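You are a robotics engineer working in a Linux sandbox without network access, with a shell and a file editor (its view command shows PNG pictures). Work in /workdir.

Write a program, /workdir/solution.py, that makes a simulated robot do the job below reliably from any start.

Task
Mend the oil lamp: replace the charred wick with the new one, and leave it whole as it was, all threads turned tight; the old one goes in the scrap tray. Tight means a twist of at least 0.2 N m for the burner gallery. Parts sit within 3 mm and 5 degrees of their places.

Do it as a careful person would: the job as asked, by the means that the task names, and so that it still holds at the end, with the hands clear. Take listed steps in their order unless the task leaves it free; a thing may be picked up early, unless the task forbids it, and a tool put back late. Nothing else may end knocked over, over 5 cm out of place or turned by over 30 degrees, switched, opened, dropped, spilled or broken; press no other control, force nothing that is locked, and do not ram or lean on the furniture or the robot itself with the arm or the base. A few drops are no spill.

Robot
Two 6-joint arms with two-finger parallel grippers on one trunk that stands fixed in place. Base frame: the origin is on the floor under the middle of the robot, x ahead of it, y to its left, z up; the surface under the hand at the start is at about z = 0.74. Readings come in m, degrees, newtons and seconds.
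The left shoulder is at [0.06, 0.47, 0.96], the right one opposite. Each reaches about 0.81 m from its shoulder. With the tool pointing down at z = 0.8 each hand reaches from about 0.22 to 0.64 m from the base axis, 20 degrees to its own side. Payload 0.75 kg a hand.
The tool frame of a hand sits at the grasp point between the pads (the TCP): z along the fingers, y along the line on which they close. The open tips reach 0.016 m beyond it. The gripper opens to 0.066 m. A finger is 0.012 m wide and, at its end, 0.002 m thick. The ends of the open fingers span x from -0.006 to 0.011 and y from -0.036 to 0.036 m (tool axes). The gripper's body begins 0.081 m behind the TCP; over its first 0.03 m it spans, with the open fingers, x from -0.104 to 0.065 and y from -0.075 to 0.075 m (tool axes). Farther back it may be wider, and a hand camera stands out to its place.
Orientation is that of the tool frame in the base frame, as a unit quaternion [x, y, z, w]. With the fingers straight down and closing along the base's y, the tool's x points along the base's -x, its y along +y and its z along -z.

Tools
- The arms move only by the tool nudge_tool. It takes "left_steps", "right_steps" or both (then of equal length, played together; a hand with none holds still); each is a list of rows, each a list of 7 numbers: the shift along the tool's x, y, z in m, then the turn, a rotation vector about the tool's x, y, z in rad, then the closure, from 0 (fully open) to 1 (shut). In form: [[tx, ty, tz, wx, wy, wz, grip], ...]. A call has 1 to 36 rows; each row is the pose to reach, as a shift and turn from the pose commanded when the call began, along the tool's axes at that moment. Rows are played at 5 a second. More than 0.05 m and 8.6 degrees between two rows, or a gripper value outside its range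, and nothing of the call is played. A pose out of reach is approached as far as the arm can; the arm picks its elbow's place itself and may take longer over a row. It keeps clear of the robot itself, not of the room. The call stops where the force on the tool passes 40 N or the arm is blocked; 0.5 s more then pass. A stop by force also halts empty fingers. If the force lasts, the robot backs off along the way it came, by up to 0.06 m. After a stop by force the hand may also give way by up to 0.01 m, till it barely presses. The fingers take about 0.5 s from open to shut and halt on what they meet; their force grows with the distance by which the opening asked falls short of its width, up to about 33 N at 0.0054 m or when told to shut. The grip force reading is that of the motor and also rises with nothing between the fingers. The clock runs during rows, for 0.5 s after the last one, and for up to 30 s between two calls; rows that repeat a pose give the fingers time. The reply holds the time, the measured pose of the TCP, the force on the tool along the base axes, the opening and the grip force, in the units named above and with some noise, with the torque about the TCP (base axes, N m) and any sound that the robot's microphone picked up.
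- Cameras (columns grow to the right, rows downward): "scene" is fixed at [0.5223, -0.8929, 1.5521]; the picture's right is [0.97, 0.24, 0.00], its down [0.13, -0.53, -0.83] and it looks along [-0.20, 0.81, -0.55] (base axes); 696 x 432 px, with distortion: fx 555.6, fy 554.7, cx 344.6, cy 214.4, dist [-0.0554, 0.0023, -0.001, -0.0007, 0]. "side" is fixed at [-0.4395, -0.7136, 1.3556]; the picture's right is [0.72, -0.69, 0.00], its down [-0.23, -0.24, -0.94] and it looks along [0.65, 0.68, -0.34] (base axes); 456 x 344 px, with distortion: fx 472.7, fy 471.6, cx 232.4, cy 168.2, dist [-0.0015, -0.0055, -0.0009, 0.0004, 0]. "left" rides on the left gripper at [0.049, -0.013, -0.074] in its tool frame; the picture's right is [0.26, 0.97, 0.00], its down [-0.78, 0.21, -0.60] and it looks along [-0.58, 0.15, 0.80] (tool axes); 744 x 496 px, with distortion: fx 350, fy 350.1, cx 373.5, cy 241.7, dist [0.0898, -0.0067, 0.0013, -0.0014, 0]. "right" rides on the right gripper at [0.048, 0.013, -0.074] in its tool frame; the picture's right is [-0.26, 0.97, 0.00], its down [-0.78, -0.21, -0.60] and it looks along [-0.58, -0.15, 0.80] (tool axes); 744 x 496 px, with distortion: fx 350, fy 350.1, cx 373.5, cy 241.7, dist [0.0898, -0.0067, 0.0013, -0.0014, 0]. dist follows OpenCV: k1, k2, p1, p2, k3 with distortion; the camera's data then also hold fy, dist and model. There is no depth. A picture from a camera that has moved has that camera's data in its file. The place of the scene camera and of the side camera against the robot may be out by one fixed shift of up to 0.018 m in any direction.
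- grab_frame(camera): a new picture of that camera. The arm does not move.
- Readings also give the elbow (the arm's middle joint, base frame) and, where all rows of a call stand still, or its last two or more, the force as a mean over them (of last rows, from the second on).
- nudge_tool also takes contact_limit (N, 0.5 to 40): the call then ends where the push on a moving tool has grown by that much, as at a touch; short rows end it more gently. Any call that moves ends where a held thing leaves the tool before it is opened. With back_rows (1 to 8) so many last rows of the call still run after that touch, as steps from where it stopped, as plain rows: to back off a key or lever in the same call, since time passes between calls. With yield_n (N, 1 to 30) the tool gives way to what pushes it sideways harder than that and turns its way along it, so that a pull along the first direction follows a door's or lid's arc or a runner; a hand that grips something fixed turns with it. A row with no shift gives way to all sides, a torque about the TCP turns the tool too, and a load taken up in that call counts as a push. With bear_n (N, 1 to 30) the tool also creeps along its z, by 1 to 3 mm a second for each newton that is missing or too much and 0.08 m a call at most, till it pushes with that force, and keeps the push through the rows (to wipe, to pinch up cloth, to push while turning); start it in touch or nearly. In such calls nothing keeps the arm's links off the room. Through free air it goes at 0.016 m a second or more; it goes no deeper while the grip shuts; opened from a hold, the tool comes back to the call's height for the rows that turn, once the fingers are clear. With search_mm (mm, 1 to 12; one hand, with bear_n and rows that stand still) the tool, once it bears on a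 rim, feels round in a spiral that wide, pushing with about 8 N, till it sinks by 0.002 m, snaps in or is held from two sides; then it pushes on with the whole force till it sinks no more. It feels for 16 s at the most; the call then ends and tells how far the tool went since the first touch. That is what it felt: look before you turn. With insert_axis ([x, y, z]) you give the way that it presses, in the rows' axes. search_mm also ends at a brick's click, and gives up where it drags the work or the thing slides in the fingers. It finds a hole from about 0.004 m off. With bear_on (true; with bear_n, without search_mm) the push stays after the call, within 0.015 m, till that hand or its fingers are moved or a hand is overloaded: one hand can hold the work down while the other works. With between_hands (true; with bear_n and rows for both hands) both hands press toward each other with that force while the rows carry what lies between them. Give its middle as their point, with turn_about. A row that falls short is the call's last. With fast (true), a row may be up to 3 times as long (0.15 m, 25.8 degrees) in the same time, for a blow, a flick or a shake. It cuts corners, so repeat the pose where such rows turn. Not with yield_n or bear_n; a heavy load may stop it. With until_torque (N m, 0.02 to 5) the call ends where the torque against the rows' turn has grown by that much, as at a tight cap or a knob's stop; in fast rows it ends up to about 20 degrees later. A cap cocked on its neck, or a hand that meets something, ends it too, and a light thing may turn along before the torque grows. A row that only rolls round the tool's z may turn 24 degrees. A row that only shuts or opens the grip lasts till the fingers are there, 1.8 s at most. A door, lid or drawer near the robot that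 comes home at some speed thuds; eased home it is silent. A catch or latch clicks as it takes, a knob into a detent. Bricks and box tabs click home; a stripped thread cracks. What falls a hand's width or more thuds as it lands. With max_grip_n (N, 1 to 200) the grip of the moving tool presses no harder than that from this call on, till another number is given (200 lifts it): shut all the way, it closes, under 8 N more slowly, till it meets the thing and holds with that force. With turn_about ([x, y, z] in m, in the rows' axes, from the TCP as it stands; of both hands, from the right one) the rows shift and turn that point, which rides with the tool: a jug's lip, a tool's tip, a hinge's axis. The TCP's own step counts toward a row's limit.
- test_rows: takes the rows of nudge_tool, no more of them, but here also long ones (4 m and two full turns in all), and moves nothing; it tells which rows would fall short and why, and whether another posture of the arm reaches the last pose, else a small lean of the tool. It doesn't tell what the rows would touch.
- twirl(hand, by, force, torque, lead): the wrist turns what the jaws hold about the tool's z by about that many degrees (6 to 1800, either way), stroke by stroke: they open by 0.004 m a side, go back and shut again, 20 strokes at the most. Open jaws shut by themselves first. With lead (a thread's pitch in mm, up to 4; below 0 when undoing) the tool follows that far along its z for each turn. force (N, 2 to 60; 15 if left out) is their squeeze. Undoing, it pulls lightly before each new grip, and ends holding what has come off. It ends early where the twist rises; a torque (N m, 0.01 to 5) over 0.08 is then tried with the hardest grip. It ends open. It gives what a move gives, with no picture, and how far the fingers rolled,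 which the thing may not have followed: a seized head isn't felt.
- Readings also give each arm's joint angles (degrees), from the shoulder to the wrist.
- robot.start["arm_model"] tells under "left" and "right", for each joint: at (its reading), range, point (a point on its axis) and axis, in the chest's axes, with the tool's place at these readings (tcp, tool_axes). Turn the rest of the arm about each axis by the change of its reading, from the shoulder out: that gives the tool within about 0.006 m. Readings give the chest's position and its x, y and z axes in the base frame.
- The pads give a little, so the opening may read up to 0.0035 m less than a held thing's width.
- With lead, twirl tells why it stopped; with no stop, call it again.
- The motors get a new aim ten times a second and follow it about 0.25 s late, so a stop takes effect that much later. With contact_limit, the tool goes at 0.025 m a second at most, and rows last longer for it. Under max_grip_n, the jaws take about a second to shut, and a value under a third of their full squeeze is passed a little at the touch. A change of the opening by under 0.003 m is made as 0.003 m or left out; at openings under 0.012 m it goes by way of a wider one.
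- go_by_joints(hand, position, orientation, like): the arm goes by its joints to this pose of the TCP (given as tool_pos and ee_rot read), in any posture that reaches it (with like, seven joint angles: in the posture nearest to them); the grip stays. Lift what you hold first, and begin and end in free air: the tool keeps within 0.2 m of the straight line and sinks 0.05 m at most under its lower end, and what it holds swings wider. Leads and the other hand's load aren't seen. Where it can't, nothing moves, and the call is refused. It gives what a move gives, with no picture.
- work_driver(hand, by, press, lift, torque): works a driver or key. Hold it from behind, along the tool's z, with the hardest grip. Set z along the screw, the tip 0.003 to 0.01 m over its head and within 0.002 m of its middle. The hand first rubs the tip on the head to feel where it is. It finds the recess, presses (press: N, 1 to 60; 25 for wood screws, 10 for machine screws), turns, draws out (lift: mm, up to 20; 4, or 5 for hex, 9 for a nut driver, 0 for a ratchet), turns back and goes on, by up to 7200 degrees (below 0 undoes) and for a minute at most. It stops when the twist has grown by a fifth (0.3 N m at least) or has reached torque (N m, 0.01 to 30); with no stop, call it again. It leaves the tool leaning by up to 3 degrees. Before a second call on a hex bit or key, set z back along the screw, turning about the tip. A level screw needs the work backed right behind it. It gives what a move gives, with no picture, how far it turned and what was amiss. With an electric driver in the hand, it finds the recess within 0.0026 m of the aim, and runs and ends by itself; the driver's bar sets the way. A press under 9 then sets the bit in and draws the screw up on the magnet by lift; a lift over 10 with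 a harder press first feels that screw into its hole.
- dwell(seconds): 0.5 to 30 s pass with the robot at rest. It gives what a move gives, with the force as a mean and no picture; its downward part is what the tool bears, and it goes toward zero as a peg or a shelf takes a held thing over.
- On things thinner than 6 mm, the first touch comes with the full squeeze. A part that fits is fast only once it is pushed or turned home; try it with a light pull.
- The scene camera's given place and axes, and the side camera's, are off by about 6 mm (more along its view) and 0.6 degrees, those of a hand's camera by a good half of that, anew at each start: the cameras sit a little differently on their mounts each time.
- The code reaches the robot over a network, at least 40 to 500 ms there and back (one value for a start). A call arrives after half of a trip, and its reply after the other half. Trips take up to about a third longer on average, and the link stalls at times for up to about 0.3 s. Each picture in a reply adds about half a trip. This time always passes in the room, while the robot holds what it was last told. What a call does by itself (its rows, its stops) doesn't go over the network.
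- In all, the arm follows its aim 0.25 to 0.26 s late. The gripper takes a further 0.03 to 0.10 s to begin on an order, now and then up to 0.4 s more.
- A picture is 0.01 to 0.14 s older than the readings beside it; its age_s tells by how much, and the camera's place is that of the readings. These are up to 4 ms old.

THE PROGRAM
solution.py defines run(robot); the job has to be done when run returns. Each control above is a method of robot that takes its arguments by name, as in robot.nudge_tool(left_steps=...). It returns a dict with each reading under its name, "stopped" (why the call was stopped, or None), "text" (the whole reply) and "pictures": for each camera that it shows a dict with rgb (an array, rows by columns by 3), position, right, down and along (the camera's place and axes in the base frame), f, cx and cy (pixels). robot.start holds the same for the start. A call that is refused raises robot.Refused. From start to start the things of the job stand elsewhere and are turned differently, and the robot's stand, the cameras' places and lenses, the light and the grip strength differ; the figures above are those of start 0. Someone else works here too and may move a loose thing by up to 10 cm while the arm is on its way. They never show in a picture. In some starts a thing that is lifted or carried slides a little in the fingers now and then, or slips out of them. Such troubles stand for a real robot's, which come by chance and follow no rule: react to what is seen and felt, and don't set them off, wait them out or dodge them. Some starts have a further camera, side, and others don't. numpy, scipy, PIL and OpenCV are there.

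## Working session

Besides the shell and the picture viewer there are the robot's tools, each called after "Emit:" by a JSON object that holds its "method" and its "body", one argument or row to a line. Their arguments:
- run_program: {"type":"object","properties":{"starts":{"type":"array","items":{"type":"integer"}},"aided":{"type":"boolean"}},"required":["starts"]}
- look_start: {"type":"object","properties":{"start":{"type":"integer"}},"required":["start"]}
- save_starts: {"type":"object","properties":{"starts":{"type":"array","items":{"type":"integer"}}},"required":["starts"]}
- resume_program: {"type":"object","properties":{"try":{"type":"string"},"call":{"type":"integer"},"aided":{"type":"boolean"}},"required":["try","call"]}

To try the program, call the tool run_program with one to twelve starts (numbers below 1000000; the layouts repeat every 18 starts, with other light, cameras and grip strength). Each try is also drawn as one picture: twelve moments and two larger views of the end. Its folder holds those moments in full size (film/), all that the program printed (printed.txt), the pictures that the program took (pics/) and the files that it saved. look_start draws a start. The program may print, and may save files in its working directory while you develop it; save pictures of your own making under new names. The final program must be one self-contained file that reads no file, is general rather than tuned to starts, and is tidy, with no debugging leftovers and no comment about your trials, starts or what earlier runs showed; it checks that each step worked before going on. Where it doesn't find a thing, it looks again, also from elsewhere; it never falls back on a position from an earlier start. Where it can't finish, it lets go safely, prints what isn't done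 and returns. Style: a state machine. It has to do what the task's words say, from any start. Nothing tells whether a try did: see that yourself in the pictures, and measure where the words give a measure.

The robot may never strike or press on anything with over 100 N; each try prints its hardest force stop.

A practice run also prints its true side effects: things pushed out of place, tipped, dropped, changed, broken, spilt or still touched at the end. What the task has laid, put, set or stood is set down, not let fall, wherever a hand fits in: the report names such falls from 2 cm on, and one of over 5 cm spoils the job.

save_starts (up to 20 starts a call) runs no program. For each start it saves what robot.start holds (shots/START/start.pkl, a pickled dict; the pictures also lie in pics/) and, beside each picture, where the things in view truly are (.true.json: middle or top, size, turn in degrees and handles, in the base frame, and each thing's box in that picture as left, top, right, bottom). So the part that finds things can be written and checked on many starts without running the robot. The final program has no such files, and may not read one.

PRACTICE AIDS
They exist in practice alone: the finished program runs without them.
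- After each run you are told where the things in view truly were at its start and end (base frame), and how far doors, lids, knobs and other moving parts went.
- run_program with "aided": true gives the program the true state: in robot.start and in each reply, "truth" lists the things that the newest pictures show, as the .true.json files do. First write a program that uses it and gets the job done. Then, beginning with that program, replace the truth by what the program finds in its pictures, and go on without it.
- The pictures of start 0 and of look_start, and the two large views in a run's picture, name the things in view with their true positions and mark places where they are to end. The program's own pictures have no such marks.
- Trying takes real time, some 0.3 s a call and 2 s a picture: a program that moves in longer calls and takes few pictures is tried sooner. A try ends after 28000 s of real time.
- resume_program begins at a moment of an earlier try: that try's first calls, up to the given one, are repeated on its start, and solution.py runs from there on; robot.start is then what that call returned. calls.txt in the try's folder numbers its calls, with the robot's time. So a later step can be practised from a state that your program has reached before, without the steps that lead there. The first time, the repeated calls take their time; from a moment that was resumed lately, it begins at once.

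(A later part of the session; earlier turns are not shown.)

Emit:
{"method": "run_program", "body": {
  "starts": [121,122,123,124,125,126,127,128,129,130,131,132],
  "aided": false
}}

```text
start 121: the program ran to its end; ended at 771 s after 415 calls; force stops 0; side effects: none; picture: runs/040_start121/film.png
truly, at the start (base frame, m): new wick middle [0.338, -0.011, 0.772], turned -99.0 degrees; wick tube middle [0.36, 0.125, 0.862], turned -90.0 degrees; flame spreader middle [0.36, 0.125, 0.882], turned -90.0 degrees; lamp chimney middle [0.36, 0.125, 0.926], turned -90.0 degrees; burner gallery middle [0.36, 0.125, 0.856], turned -90.0 degrees; charred wick middle [0.36, 0.125, 0.864], turned -90.0 degrees; lamp scrap top [0.39, -0.125, 0.756], turned -90.0 degrees; oil lamp middle [0.36, 0.125, 0.816], turned -90.0 degrees; parts board middle [0.32, 0.125, 0.746], turned -90.0 degrees; leaflet middle [0.593, 0.177, 0.873], turned -92.0 degrees; scrap tray middle [0.39, -0.125, 0.761], turned -90.0 degrees
truly, at the end (base frame, m): new wick middle [0.358, 0.126, 0.864], turned -103.0 degrees; wick tube middle [0.358, 0.126, 0.862], turned 169.0 degrees; flame spreader middle [0.358, 0.126, 0.882], turned -28.0 degrees; lamp chimney middle [0.358, 0.126, 0.926], turned -92.0 degrees; burner gallery middle [0.358, 0.126, 0.856], turned 20.0 degrees; charred wick middle [0.388, -0.124, 0.776], turned -120.0 degrees; lamp scrap top [0.39, -0.125, 0.756], turned -90.0 degrees; oil lamp middle [0.358, 0.126, 0.816], turned -91.0 degrees; parts board middle [0.32, 0.125, 0.746], turned -90.0 degrees; scrap tray middle [0.39, -0.125, 0.761], turned -90.0 degrees; leaflet middle [0.593, 0.177, 0.873], turned -92.0 degrees

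start 122: the program ran to its end; ended at 790 s after 385 calls; force stops 0; side effects: none; picture: runs/040_start122/film.png
truly, at the start (base frame, m): new wick middle [0.395, -0.025, 0.772], turned 18.0 degrees; wick tube middle [0.41, 0.125, 0.862], turned -90.0 degrees; flame spreader middle [0.41, 0.125, 0.882], turned -90.0 degrees; lamp chimney middle [0.41, 0.125, 0.926], turned -90.0 degrees; burner gallery middle [0.41, 0.125, 0.856], turned -90.0 degrees; charred wick middle [0.41, 0.125, 0.864], turned -90.0 degrees; lamp scrap top [0.44, -0.125, 0.756], turned -90.0 degrees; oil lamp middle [0.41, 0.125, 0.816], turned -90.0 degrees; scrap tray middle [0.44, -0.125, 0.761], turned -90.0 degrees; parts board middle [0.37, 0.125, 0.746], turned -90.0 degrees; leaflet middle [0.648, 0.141, 0.873], turned -89.0 degrees
truly, at the end (base frame, m): new wick middle [0.41, 0.125, 0.864], turned 12.0 degrees; wick tube middle [0.41, 0.124, 0.862], turned -91.0 degrees; flame spreader middle [0.41, 0.124, 0.882], turned -93.0 degrees; lamp chimney middle [0.409, 0.124, 0.926], turned -90.0 degrees; burner gallery middle [0.409, 0.124, 0.856], turned 31.0 degrees; charred wick middle [0.444, -0.126, 0.776], turned -117.0 degrees; lamp scrap top [0.44, -0.125, 0.756], turned -90.0 degrees; oil lamp middle [0.409, 0.124, 0.816], turned -92.0 degrees; parts board middle [0.37, 0.125, 0.746], turned -90.0 degrees

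start 123: the program ran to its end; ended at 690 s after 390 calls; force stops 0; side effects: none; picture: runs/040_start123/film.png
truly, at the start (base frame, m): new wick middle [0.359, -0.021, 0.772], turned -134.0 degrees; wick tube middle [0.36, 0.125, 0.862], turned -90.0 degrees; flame spreader middle [0.36, 0.125, 0.882], turned -90.0 degrees; lamp chimney middle [0.36, 0.125, 0.926], turned -90.0 degrees; burner gallery middle [0.36, 0.125, 0.856], turned -90.0 degrees; charred wick middle [0.36, 0.125, 0.864], turned -90.0 degrees; lamp scrap top [0.39, -0.125, 0.756], turned -90.0 degrees; oil lamp middle [0.36, 0.125, 0.816], turned -90.0 degrees; scrap tray middle [0.39, -0.125, 0.761], turned -90.0 degrees; parts board middle [0.32, 0.125, 0.746], turned -90.0 degrees; leaflet middle [0.587, 0.146, 0.873], turned -90.0 degrees
truly, at the end (base frame, m): new wick middle [0.36, 0.126, 0.864], turned -124.0 degrees; wick tube middle [0.36, 0.125, 0.862], turned -90.0 degrees; flame spreader middle [0.36, 0.125, 0.882], turned -89.0 degrees; lamp chimney middle [0.36, 0.125, 0.926], turned -91.0 degrees; burner gallery middle [0.36, 0.125, 0.856], turned 17.0 degrees; charred wick middle [0.39, -0.127, 0.776], turned -118.0 degrees; lamp scrap top [0.39, -0.125, 0.756], turned -90.0 degrees; oil lamp middle [0.36, 0.125, 0.816], turned -91.0 degrees; parts board middle [0.32, 0.125, 0.746], turned -90.0 degrees; scrap tray middle [0.39, -0.125, 0.761], turned -90.0 degrees

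start 124: the program ran to its end; ended at 799 s after 386 calls; force stops 0; side effects: none; picture: runs/040_start124/film.png
truly, at the start (base frame, m): new wick middle [0.34, -0.051, 0.772], turned 127.0 degrees; wick tube middle [0.41, 0.075, 0.862], turned -90.0 degrees; flame spreader middle [0.41, 0.075, 0.882], turned -90.0 degrees; lamp chimney middle [0.41, 0.075, 0.926], turned -90.0 degrees; burner gallery middle [0.41, 0.075, 0.856], turned -90.0 degrees; charred wick middle [0.41, 0.075, 0.864], turned -90.0 degrees; lamp scrap top [0.443, -0.128, 0.756], turned 97.0 degrees; oil lamp middle [0.41, 0.075, 0.816], turned -90.0 degrees; scrap tray middle [0.443, -0.128, 0.761], turned 97.0 degrees; parts board middle [0.37, 0.075, 0.746], turned -90.0 degrees
truly, at the end (base frame, m): new wick middle [0.41, 0.075, 0.864], turned 142.0 degrees; wick tube middle [0.411, 0.075, 0.862], turned -88.0 degrees; flame spreader middle [0.41, 0.076, 0.882], turned -89.0 degrees; lamp chimney middle [0.41, 0.075, 0.926], turned -91.0 degrees; burner gallery middle [0.41, 0.076, 0.856], turned 36.0 degrees; charred wick middle [0.445, -0.128, 0.776], turned -110.0 degrees; lamp scrap top [0.443, -0.128, 0.756], turned 97.0 degrees

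start 125: the program ran to its end; ended at 776 s after 403 calls; force stops 0; side effects: none; picture: runs/040_start125/film.png
truly, at the start (base frame, m): new wick middle [0.391, 0.026, 0.772], turned 16.0 degrees; wick tube middle [0.41, 0.175, 0.862], turned -90.0 degrees; flame spreader middle [0.41, 0.175, 0.882], turned -90.0 degrees; lamp chimney middle [0.41, 0.175, 0.926], turned -90.0 degrees; burner gallery middle [0.41, 0.175, 0.856], turned -90.0 degrees; charred wick middle [0.41, 0.175, 0.864], turned -90.0 degrees; lamp scrap top [0.44, -0.075, 0.756], turned -90.0 degrees; oil lamp middle [0.41, 0.175, 0.816], turned -90.0 degrees; scrap tray middle [0.44, -0.075, 0.761], turned -90.0 degrees; leaflet middle [0.63, 0.175, 0.873], turned -90.0 degrees; parts board middle [0.37, 0.175, 0.746], turned -90.0 degrees
truly, at the end (base frame, m): new wick middle [0.408, 0.176, 0.864], turned 27.0 degrees; wick tube middle [0.408, 0.175, 0.862], turned -91.0 degrees; flame spreader middle [0.409, 0.175, 0.882], turned -78.0 degrees; lamp chimney middle [0.409, 0.174, 0.926], turned -89.0 degrees; burner gallery middle [0.408, 0.175, 0.856], turned 32.0 degrees; charred wick middle [0.446, -0.072, 0.776], turned -132.0 degrees; lamp scrap top [0.44, -0.075, 0.756], turned -90.0 degrees; oil lamp middle [0.408, 0.175, 0.816], turned -92.0 degrees; parts board middle [0.37, 0.175, 0.746], turned -90.0 degrees

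start 126: the program ran to its end; ended at 754 s after 378 calls; force stops 0; side effects: none; picture: runs/040_start126/film.png
truly, at the start (base frame, m): new wick middle [0.366, 0.013, 0.772], turned 107.0 degrees; wick tube middle [0.36, 0.125, 0.862], turned -90.0 degrees; flame spreader middle [0.36, 0.125, 0.882], turned -90.0 degrees; lamp chimney middle [0.36, 0.125, 0.926], turned -90.0 degrees; burner gallery middle [0.36, 0.125, 0.856], turned -90.0 degrees; charred wick middle [0.36, 0.125, 0.864], turned -90.0 degrees; lamp scrap top [0.39, -0.125, 0.756], turned -90.0 degrees; oil lamp middle [0.36, 0.125, 0.816], turned -90.0 degrees; parts board middle [0.32, 0.125, 0.746], turned -90.0 degrees; scrap tray middle [0.39, -0.125, 0.761], turned -90.0 degrees; leaflet middle [0.589, 0.157, 0.873], turned -89.0 degrees
truly, at the end (base frame, m): new wick middle [0.359, 0.125, 0.864], turned 113.0 degrees; wick tube middle [0.359, 0.124, 0.862], turned -90.0 degrees; flame spreader middle [0.359, 0.124, 0.882], turned -90.0 degrees; lamp chimney middle [0.359, 0.124, 0.926], turned -91.0 degrees; burner gallery middle [0.359, 0.125, 0.856], turned 31.0 degrees; charred wick middle [0.391, -0.126, 0.776], turned -117.0 degrees; lamp scrap top [0.39, -0.125, 0.756], turned -90.0 degrees; oil lamp middle [0.359, 0.125, 0.816], turned -91.0 degrees; parts board middle [0.32, 0.125, 0.746], turned -90.0 degrees; scrap tray middle [0.39, -0.125, 0.761], turned -90.0 degrees

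start 127: the program ran to its end; ended at 815 s after 424 calls; force stops 0; side effects: none; picture: runs/040_start127/film.png
truly, at the start (base frame, m): new wick middle [0.387, -0.025, 0.772], turned -8.0 degrees; wick tube middle [0.36, 0.125, 0.862], turned -90.0 degrees; flame spreader middle [0.36, 0.125, 0.882], turned -90.0 degrees; lamp chimney middle [0.36, 0.125, 0.926], turned -90.0 degrees; burner gallery middle [0.36, 0.125, 0.856], turned -90.0 degrees; charred wick middle [0.36, 0.125, 0.864], turned -90.0 degrees; lamp scrap top [0.39, -0.125, 0.756], turned -90.0 degrees; oil lamp middle [0.36, 0.125, 0.816], turned -90.0 degrees; parts board middle [0.32, 0.125, 0.746], turned -90.0 degrees; scrap tray middle [0.39, -0.125, 0.761], turned -90.0 degrees; leaflet middle [0.589, 0.104, 0.873], turned -88.0 degrees
truly, at the end (base frame, m): new wick middle [0.361, 0.126, 0.864], turned 14.0 degrees; wick tube middle [0.362, 0.126, 0.862], turned -90.0 degrees; flame spreader middle [0.36, 0.126, 0.882], turned -95.0 degrees; lamp chimney middle [0.36, 0.126, 0.926], turned -90.0 degrees; burner gallery middle [0.36, 0.126, 0.856], turned 30.0 degrees; charred wick middle [0.388, -0.122, 0.776], turned -96.0 degrees; lamp scrap top [0.39, -0.125, 0.756], turned -90.0 degrees; oil lamp middle [0.36, 0.126, 0.816], turned -90.0 degrees; parts board middle [0.32, 0.125, 0.746], turned -90.0 degrees; scrap tray middle [0.39, -0.125, 0.761], turned -90.0 degrees
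the wick has come along with its tube, which goes back

start 128: the program ran to its end; ended at 767 s after 420 calls; force stops 0; side effects: none; picture: runs/040_start128/film.png
truly, at the start (base frame, m): new wick middle [0.287, -0.009, 0.772], turned -116.0 degrees; wick tube middle [0.36, 0.125, 0.862], turned -90.0 degrees; flame spreader middle [0.36, 0.125, 0.882], turned -90.0 degrees; lamp chimney middle [0.36, 0.125, 0.926], turned -90.0 degrees; burner gallery middle [0.36, 0.125, 0.856], turned -90.0 degrees; charred wick middle [0.36, 0.125, 0.864], turned -90.0 degrees; lamp scrap top [0.39, -0.125, 0.756], turned -90.0 degrees; oil lamp middle [0.36, 0.125, 0.816], turned -90.0 degrees; parts board middle [0.32, 0.125, 0.746], turned -90.0 degrees; scrap tray middle [0.39, -0.125, 0.761], turned -90.0 degrees; leaflet middle [0.595, 0.06, 0.873], turned -89.0 degrees
truly, at the end (base frame, m): new wick middle [0.361, 0.124, 0.864], turned -101.0 degrees; wick tube middle [0.361, 0.124, 0.862], turned 76.0 degrees; flame spreader middle [0.361, 0.124, 0.882], turned -89.0 degrees; lamp chimney middle [0.361, 0.125, 0.926], turned -90.0 degrees; burner gallery middle [0.361, 0.124, 0.856], turned 36.0 degrees; charred wick middle [0.393, -0.127, 0.776], turned -147.0 degrees; lamp scrap top [0.39, -0.125, 0.756], turned -90.0 degrees; oil lamp middle [0.361, 0.124, 0.816], turned -90.0 degrees; scrap tray middle [0.39, -0.125, 0.761], turned -90.0 degrees; parts board middle [0.32, 0.125, 0.746], turned -90.0 degrees

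start 129: the program ran to its end; ended at 696 s after 390 calls; force stops 0; side effects: none; picture: runs/040_start129/film.png
truly, at the start (base frame, m): new wick middle [0.318, 0.002, 0.772], turned 93.0 degrees; wick tube middle [0.36, 0.125, 0.862], turned -90.0 degrees; flame spreader middle [0.36, 0.125, 0.882], turned -90.0 degrees; lamp chimney middle [0.36, 0.125, 0.926], turned -90.0 degrees; burner gallery middle [0.36, 0.125, 0.856], turned -90.0 degrees; charred wick middle [0.36, 0.125, 0.864], turned -90.0 degrees; lamp scrap top [0.355, -0.096, 0.756], turned 178.0 degrees; oil lamp middle [0.36, 0.125, 0.816], turned -90.0 degrees; scrap tray middle [0.355, -0.096, 0.761], turned 178.0 degrees; parts board middle [0.32, 0.125, 0.746], turned -90.0 degrees; leaflet middle [0.597, 0.102, 0.873], turned -88.0 degrees
truly, at the end (base frame, m): new wick middle [0.359, 0.126, 0.864], turned 105.0 degrees; wick tube middle [0.358, 0.126, 0.862], turned -88.0 degrees; flame spreader middle [0.359, 0.126, 0.882], turned -89.0 degrees; lamp chimney middle [0.359, 0.126, 0.926], turned -92.0 degrees; burner gallery middle [0.359, 0.126, 0.856], turned 37.0 degrees; charred wick middle [0.357, -0.099, 0.776], turned -104.0 degrees; lamp scrap top [0.355, -0.096, 0.756], turned 178.0 degrees; oil lamp middle [0.359, 0.126, 0.816], turned -90.0 degrees; parts board middle [0.32, 0.125, 0.746], turned -90.0 degrees

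start 130: the program ran to its end; ended at 781 s after 402 calls; force stops 0; side effects: none; picture: runs/040_start130/film.png
truly, at the start (base frame, m): new wick middle [0.392, 0.012, 0.772], turned -46.0 degrees; wick tube middle [0.46, 0.125, 0.862], turned -90.0 degrees; flame spreader middle [0.46, 0.125, 0.882], turned -90.0 degrees; lamp chimney middle [0.46, 0.125, 0.926], turned -90.0 degrees; burner gallery middle [0.46, 0.125, 0.856], turned -90.0 degrees; charred wick middle [0.46, 0.125, 0.864], turned -90.0 degrees; lamp scrap top [0.409, -0.086, 0.756], turned -171.0 degrees; scrap tray middle [0.409, -0.086, 0.761], turned -171.0 degrees; oil lamp middle [0.46, 0.125, 0.816], turned -90.0 degrees; parts board middle [0.42, 0.125, 0.746], turned -90.0 degrees
truly, at the end (base frame, m): new wick middle [0.458, 0.125, 0.864], turned -19.0 degrees; wick tube middle [0.459, 0.125, 0.862], turned -106.0 degrees; flame spreader middle [0.458, 0.125, 0.882], turned -92.0 degrees; lamp chimney middle [0.458, 0.125, 0.926], turned -90.0 degrees; burner gallery middle [0.458, 0.125, 0.856], turned 30.0 degrees; charred wick middle [0.414, -0.087, 0.776], turned -137.0 degrees; lamp scrap top [0.409, -0.086, 0.756], turned -171.0 degrees; oil lamp middle [0.458, 0.125, 0.816], turned -91.0 degrees

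start 131: the program ran to its end; ended at 691 s after 403 calls; force stops 0; side effects: none; picture: runs/040_start131/film.png
truly, at the start (base frame, m): new wick middle [0.338, 0.0, 0.772], turned -61.0 degrees; wick tube middle [0.36, 0.125, 0.862], turned -90.0 degrees; flame spreader middle [0.36, 0.125, 0.882], turned -90.0 degrees; lamp chimney middle [0.36, 0.125, 0.926], turned -90.0 degrees; burner gallery middle [0.36, 0.125, 0.856], turned -90.0 degrees; charred wick middle [0.36, 0.125, 0.864], turned -90.0 degrees; lamp scrap top [0.39, -0.125, 0.756], turned -90.0 degrees; oil lamp middle [0.36, 0.125, 0.816], turned -90.0 degrees; scrap tray middle [0.39, -0.125, 0.761], turned -90.0 degrees; parts board middle [0.32, 0.125, 0.746], turned -90.0 degrees; leaflet middle [0.593, 0.027, 0.873], turned -92.0 degrees
truly, at the end (base frame, m): new wick middle [0.361, 0.123, 0.864], turned -52.0 degrees; wick tube middle [0.361, 0.123, 0.862], turned -89.0 degrees; flame spreader middle [0.36, 0.124, 0.882], turned -89.0 degrees; lamp chimney middle [0.361, 0.124, 0.926], turned -90.0 degrees; burner gallery middle [0.36, 0.124, 0.856], turned 30.0 degrees; charred wick middle [0.391, -0.124, 0.776], turned -116.0 degrees; lamp scrap top [0.39, -0.126, 0.756], turned -90.0 degrees; oil lamp middle [0.36, 0.124, 0.816], turned -90.0 degrees; parts board middle [0.32, 0.125, 0.746], turned -90.0 degrees; scrap tray middle [0.39, -0.126, 0.761], turned -90.0 degrees

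start 132: the program ran to its end; ended at 914 s after 449 calls; force stops 0; side effects: none; picture: runs/040_start132/film.png
truly, at the start (base frame, m): new wick middle [0.333, -0.087, 0.772], turned -158.0 degrees; wick tube middle [0.41, 0.025, 0.862], turned -90.0 degrees; flame spreader middle [0.41, 0.025, 0.882], turned -90.0 degrees; lamp chimney middle [0.41, 0.025, 0.926], turned -90.0 degrees; burner gallery middle [0.41, 0.025, 0.856], turned -90.0 degrees; charred wick middle [0.41, 0.025, 0.864], turned -90.0 degrees; lamp scrap top [0.347, -0.216, 0.756], turned -18.0 degrees; oil lamp middle [0.41, 0.025, 0.816], turned -90.0 degrees; parts board middle [0.37, 0.025, 0.746], turned -90.0 degrees; scrap tray middle [0.347, -0.216, 0.761], turned -18.0 degrees; leaflet middle [0.64, 0.088, 0.873], turned -92.0 degrees
truly, at the end (base frame, m): new wick middle [0.409, 0.029, 0.864], turned -148.0 degrees; wick tube middle [0.409, 0.029, 0.862], turned -78.0 degrees; flame spreader middle [0.409, 0.028, 0.882], turned -58.0 degrees; lamp chimney middle [0.409, 0.028, 0.926], turned -96.0 degrees; burner gallery middle [0.409, 0.028, 0.856], turned 36.0 degrees; charred wick middle [0.348, -0.213, 0.776], turned -134.0 degrees; lamp scrap top [0.347, -0.216, 0.756], turned -18.0 degrees; scrap tray middle [0.347, -0.216, 0.761], turned -18.0 degrees
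```

```bash
cd /workdir && md5sum solution.py; ls runs/040_start121 runs/040_start121/film; sed -n '1,3p' runs/040_start121/calls.txt | cut -c1-400; grep -n -i "torque" runs/040_start121/calls.txt | tail -4 | cut -c1-400; for d in runs/040_*; do echo "$d: $(cat $d/printed.txt 2>/dev/null | tr '\n' '|')"; done
```

```text
1bf6f158ff9f81cd3e5a342397d6e269  solution.py
runs/040_start121:
calls.txt
film
film.png
pics
printed.txt
solution.py

runs/040_start121/film:
00_0s.png
01_28s.png
02_70s.png
03_93s.png
04_122s.png
05_190s.png
06_243s.png
07_338s.png
08_420s.png
09_522s.png
10_718s.png
11_771s.png
1 5.4 s nudge_tool
2 9.1 s nudge_tool
3 9.3 s grab_frame
runs/040_start121: 
runs/040_start122: 
runs/040_start123: 
runs/040_start124: 
runs/040_start125: 
runs/040_start126: 
runs/040_start127: the wick has come along with its tube, which goes back|
runs/040_start128: 
runs/040_start129: 
runs/040_start130: 
runs/040_start131: 
runs/040_start132: 
```

```bash
cd /workdir && python3 - <<'E'
import cv2,glob,numpy as np
T=[]
for d in sorted(glob.glob('runs/040_*')):
    im=cv2.imread(sorted(glob.glob(d+'/film/*'))[-1]); 
    f=cv2.imread(d+'/film.png')[600:1000,0:640]
    t=cv2.resize(f,(480,300),interpolation=cv2.INTER_AREA); cv2.putText(t,d[-3:],(4,20),0,0.7,(255,255,255),2); T.append(t)
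cv2.imwrite('pics/m.jpg',np.vstack([np.hstack(T[i:i+4]) for i in range(0,12,4)]),[1,90])
E
```

```text
(no output)
```

View /workdir/pics/m.jpg

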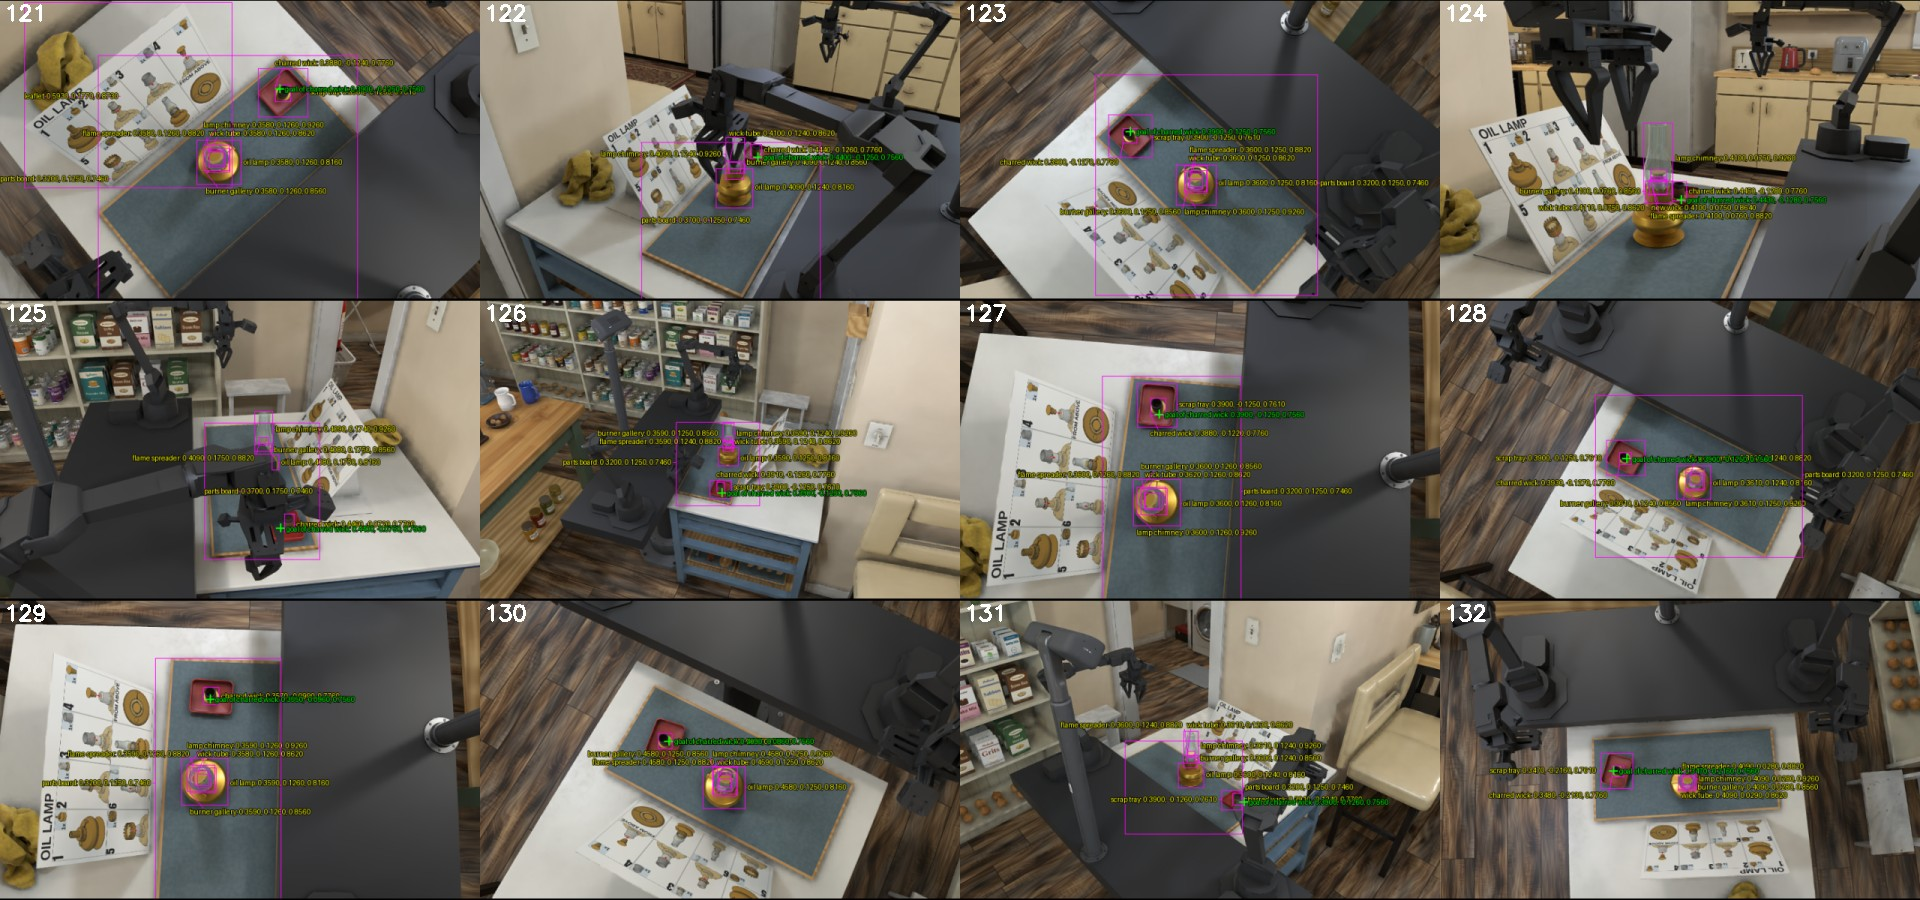

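Emit:
{"method": "run_program", "body": {
  "starts": [133,134,135,136,137,138],
  "aided": false
}}

```text
start 133: the program ran to its end; ended at 679 s after 378 calls; force stops 0; side effects: none; picture: runs/041_start133/film.png
truly, at the start (base frame, m): new wick middle [0.395, 0.001, 0.772], turned 20.0 degrees; wick tube middle [0.36, 0.125, 0.862], turned -90.0 degrees; flame spreader middle [0.36, 0.125, 0.882], turned -90.0 degrees; lamp chimney middle [0.36, 0.125, 0.926], turned -90.0 degrees; burner gallery middle [0.36, 0.125, 0.856], turned -90.0 degrees; charred wick middle [0.36, 0.125, 0.864], turned -90.0 degrees; lamp scrap top [0.39, -0.125, 0.756], turned -90.0 degrees; oil lamp middle [0.36, 0.125, 0.816], turned -90.0 degrees; scrap tray middle [0.39, -0.125, 0.761], turned -90.0 degrees; leaflet middle [0.595, 0.1, 0.873], turned -88.0 degrees; parts board middle [0.32, 0.125, 0.746], turned -90.0 degrees
truly, at the end (base frame, m): new wick middle [0.357, 0.125, 0.864], turned 23.0 degrees; wick tube middle [0.357, 0.124, 0.862], turned -90.0 degrees; flame spreader middle [0.357, 0.125, 0.882], turned -92.0 degrees; lamp chimney middle [0.357, 0.124, 0.926], turned -90.0 degrees; burner gallery middle [0.357, 0.125, 0.856], turned 34.0 degrees; charred wick middle [0.397, -0.125, 0.776], turned -131.0 degrees; lamp scrap top [0.39, -0.125, 0.756], turned -90.0 degrees; oil lamp middle [0.357, 0.125, 0.816], turned -91.0 degrees; scrap tray middle [0.39, -0.125, 0.761], turned -90.0 degrees; parts board middle [0.32, 0.125, 0.746], turned -90.0 degrees

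start 134: the program ran to its end; ended at 846 s after 403 calls; force stops 0; side effects: none; picture: runs/041_start134/film.png
truly, at the start (base frame, m): new wick middle [0.36, 0.025, 0.772], turned -90.0 degrees; wick tube middle [0.41, 0.175, 0.862], turned -90.0 degrees; flame spreader middle [0.41, 0.175, 0.882], turned -90.0 degrees; lamp chimney middle [0.41, 0.175, 0.926], turned -90.0 degrees; burner gallery middle [0.41, 0.175, 0.856], turned -90.0 degrees; charred wick middle [0.41, 0.175, 0.864], turned -90.0 degrees; lamp scrap top [0.44, -0.075, 0.756], turned -90.0 degrees; oil lamp middle [0.41, 0.175, 0.816], turned -90.0 degrees; scrap tray middle [0.44, -0.075, 0.761], turned -90.0 degrees; parts board middle [0.37, 0.175, 0.746], turned -90.0 degrees; leaflet middle [0.647, 0.093, 0.873], turned -91.0 degrees
truly, at the end (base frame, m): new wick middle [0.407, 0.175, 0.864], turned -84.0 degrees; wick tube middle [0.407, 0.175, 0.862], turned -93.0 degrees; flame spreader middle [0.408, 0.176, 0.882], turned -96.0 degrees; lamp chimney middle [0.407, 0.175, 0.926], turned -89.0 degrees; burner gallery middle [0.408, 0.176, 0.856], turned 24.0 degrees; charred wick middle [0.443, -0.075, 0.776], turned -134.0 degrees; lamp scrap top [0.44, -0.075, 0.756], turned -90.0 degrees; oil lamp middle [0.408, 0.176, 0.816], turned -92.0 degrees; parts board middle [0.37, 0.175, 0.746], turned -90.0 degrees

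start 135: the program ran to its end; ended at 750 s after 386 calls; force stops 0; side effects: none; picture: runs/041_start135/film.png
truly, at the start (base frame, m): new wick middle [0.304, 0.014, 0.772], turned 165.0 degrees; wick tube middle [0.36, 0.125, 0.862], turned -90.0 degrees; flame spreader middle [0.36, 0.125, 0.882], turned -90.0 degrees; lamp chimney middle [0.36, 0.125, 0.926], turned -90.0 degrees; burner gallery middle [0.36, 0.125, 0.856], turned -90.0 degrees; charred wick middle [0.36, 0.125, 0.864], turned -90.0 degrees; lamp scrap top [0.355, -0.108, 0.756], turned -43.0 degrees; oil lamp middle [0.36, 0.125, 0.816], turned -90.0 degrees; scrap tray middle [0.355, -0.108, 0.761], turned -43.0 degrees; parts board middle [0.32, 0.125, 0.746], turned -90.0 degrees; leaflet middle [0.593, 0.09, 0.873], turned -91.0 degrees
truly, at the end (base frame, m): new wick middle [0.358, 0.124, 0.864], turned 176.0 degrees; wick tube middle [0.357, 0.124, 0.862], turned -87.0 degrees; flame spreader middle [0.358, 0.125, 0.882], turned -93.0 degrees; lamp chimney middle [0.358, 0.124, 0.926], turned -92.0 degrees; burner gallery middle [0.358, 0.125, 0.856], turned 35.0 degrees; charred wick middle [0.354, -0.108, 0.776], turned -103.0 degrees; lamp scrap top [0.355, -0.108, 0.756], turned -43.0 degrees; oil lamp middle [0.358, 0.125, 0.816], turned -91.0 degrees; parts board middle [0.32, 0.125, 0.746], turned -90.0 degrees; scrap tray middle [0.355, -0.108, 0.761], turned -43.0 degrees

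start 136: the program ran to its end; ended at 827 s after 396 calls; force stops 0; side effects: none; picture: runs/041_start136/film.png
truly, at the start (base frame, m): new wick middle [0.281, 0.016, 0.772], turned 125.0 degrees; wick tube middle [0.36, 0.125, 0.862], turned -90.0 degrees; flame spreader middle [0.36, 0.125, 0.882], turned -90.0 degrees; lamp chimney middle [0.36, 0.125, 0.926], turned -90.0 degrees; burner gallery middle [0.36, 0.125, 0.856], turned -90.0 degrees; charred wick middle [0.36, 0.125, 0.864], turned -90.0 degrees; lamp scrap top [0.39, -0.125, 0.756], turned -90.0 degrees; scrap tray middle [0.39, -0.125, 0.761], turned -90.0 degrees; oil lamp middle [0.36, 0.125, 0.816], turned -90.0 degrees; parts board middle [0.32, 0.125, 0.746], turned -90.0 degrees; leaflet middle [0.585, 0.063, 0.873], turned -89.0 degrees
truly, at the end (base frame, m): new wick middle [0.359, 0.126, 0.864], turned 116.0 degrees; wick tube middle [0.359, 0.127, 0.862], turned -80.0 degrees; flame spreader middle [0.359, 0.126, 0.882], turned -72.0 degrees; lamp chimney middle [0.358, 0.127, 0.926], turned -91.0 degrees; burner gallery middle [0.359, 0.126, 0.856], turned 35.0 degrees; charred wick middle [0.39, -0.125, 0.776], turned -116.0 degrees; lamp scrap top [0.39, -0.125, 0.756], turned -90.0 degrees; oil lamp middle [0.359, 0.126, 0.816], turned -87.0 degrees; parts board middle [0.32, 0.125, 0.746], turned -90.0 degrees; scrap tray middle [0.39, -0.125, 0.761], turned -90.0 degrees
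grasp: the new wick is not where it was

start 137: the program ran to its end; ended at 698 s after 388 calls; force stops 0; side effects: none; picture: runs/041_start137/film.png
truly, at the start (base frame, m): new wick middle [0.337, 0.012, 0.772], turned -130.0 degrees; wick tube middle [0.41, 0.125, 0.862], turned -90.0 degrees; flame spreader middle [0.41, 0.125, 0.882], turned -90.0 degrees; lamp chimney middle [0.41, 0.125, 0.926], turned -90.0 degrees; burner gallery middle [0.41, 0.125, 0.856], turned -90.0 degrees; charred wick middle [0.41, 0.125, 0.864], turned -90.0 degrees; lamp scrap top [0.356, -0.104, 0.756], turned 65.0 degrees; oil lamp middle [0.41, 0.125, 0.816], turned -90.0 degrees; scrap tray middle [0.356, -0.104, 0.761], turned 65.0 degrees; parts board middle [0.37, 0.125, 0.746], turned -90.0 degrees; leaflet middle [0.647, 0.099, 0.873], turned -93.0 degrees
truly, at the end (base frame, m): new wick middle [0.411, 0.123, 0.864], turned -121.0 degrees; wick tube middle [0.411, 0.123, 0.862], turned -89.0 degrees; flame spreader middle [0.411, 0.123, 0.882], turned -84.0 degrees; lamp chimney middle [0.41, 0.123, 0.926], turned -90.0 degrees; burner gallery middle [0.41, 0.123, 0.856], turned 48.0 degrees; charred wick middle [0.357, -0.106, 0.776], turned -107.0 degrees; lamp scrap top [0.356, -0.104, 0.756], turned 65.0 degrees; oil lamp middle [0.41, 0.123, 0.816], turned -90.0 degrees; parts board middle [0.37, 0.125, 0.746], turned -90.0 degrees

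start 138: the program ran to its end; ended at 853 s after 411 calls; force stops 0; side effects: none; picture: runs/041_start138/film.png
truly, at the start (base frame, m): new wick middle [0.289, -0.011, 0.772], turned -152.0 degrees; wick tube middle [0.36, 0.125, 0.862], turned -90.0 degrees; flame spreader middle [0.36, 0.125, 0.882], turned -90.0 degrees; lamp chimney middle [0.36, 0.125, 0.926], turned -90.0 degrees; burner gallery middle [0.36, 0.125, 0.856], turned -90.0 degrees; charred wick middle [0.36, 0.125, 0.864], turned -90.0 degrees; lamp scrap top [0.39, -0.125, 0.756], turned -90.0 degrees; oil lamp middle [0.36, 0.125, 0.816], turned -90.0 degrees; parts board middle [0.32, 0.125, 0.746], turned -90.0 degrees; scrap tray middle [0.39, -0.125, 0.761], turned -90.0 degrees; leaflet middle [0.589, 0.136, 0.873], turned -92.0 degrees
truly, at the end (base frame, m): new wick middle [0.355, 0.124, 0.864], turned -140.0 degrees; wick tube middle [0.355, 0.124, 0.862], turned -92.0 degrees; flame spreader middle [0.356, 0.124, 0.882], turned -92.0 degrees; lamp chimney middle [0.356, 0.123, 0.926], turned -91.0 degrees; burner gallery middle [0.356, 0.124, 0.856], turned 30.0 degrees; charred wick middle [0.391, -0.128, 0.776], turned -114.0 degrees; lamp scrap top [0.39, -0.125, 0.756], turned -90.0 degrees; oil lamp middle [0.356, 0.124, 0.816], turned -93.0 degrees; scrap tray middle [0.39, -0.125, 0.761], turned -90.0 degrees; parts board middle [0.32, 0.125, 0.746], turned -90.0 degrees
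```

```bash
cd /workdir; md5sum solution.py old/solution_v11.py runs/041_start138/solution.py; grep -l "not done" runs/04[01]_*/printed.txt; python3 - <<'E'
import cv2,glob,numpy as np
T=[]
for d in sorted(glob.glob('runs/041_*')):
    t=cv2.imread(d+'/film.png')[600:1000,0:640].copy(); cv2.putText(t,d[-3:],(4,22),0,0.8,(255,255,255),2); T.append(t)
cv2.imwrite('pics/m.jpg',np.vstack([np.hstack(T[i:i+3]) for i in (0,3)]),[1,90])
E
```

```text
1bf6f158ff9f81cd3e5a342397d6e269  solution.py
1bf6f158ff9f81cd3e5a342397d6e269  old/solution_v11.py
1bf6f158ff9f81cd3e5a342397d6e269  runs/041_start138/solution.py
```

View /workdir/pics/m.jpg

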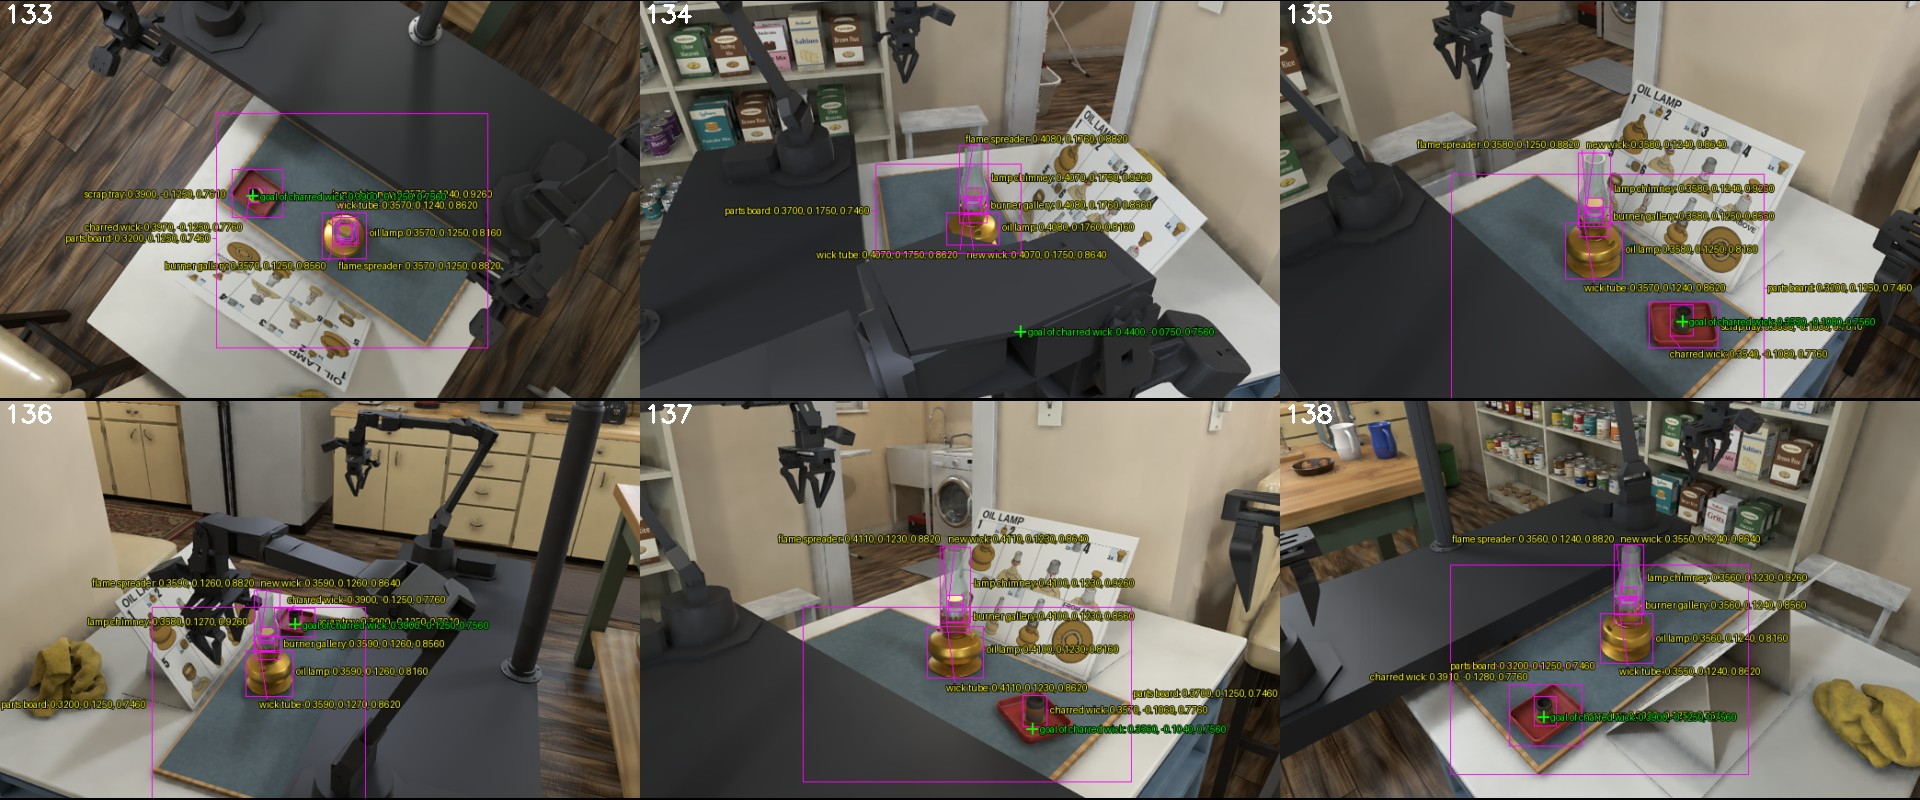

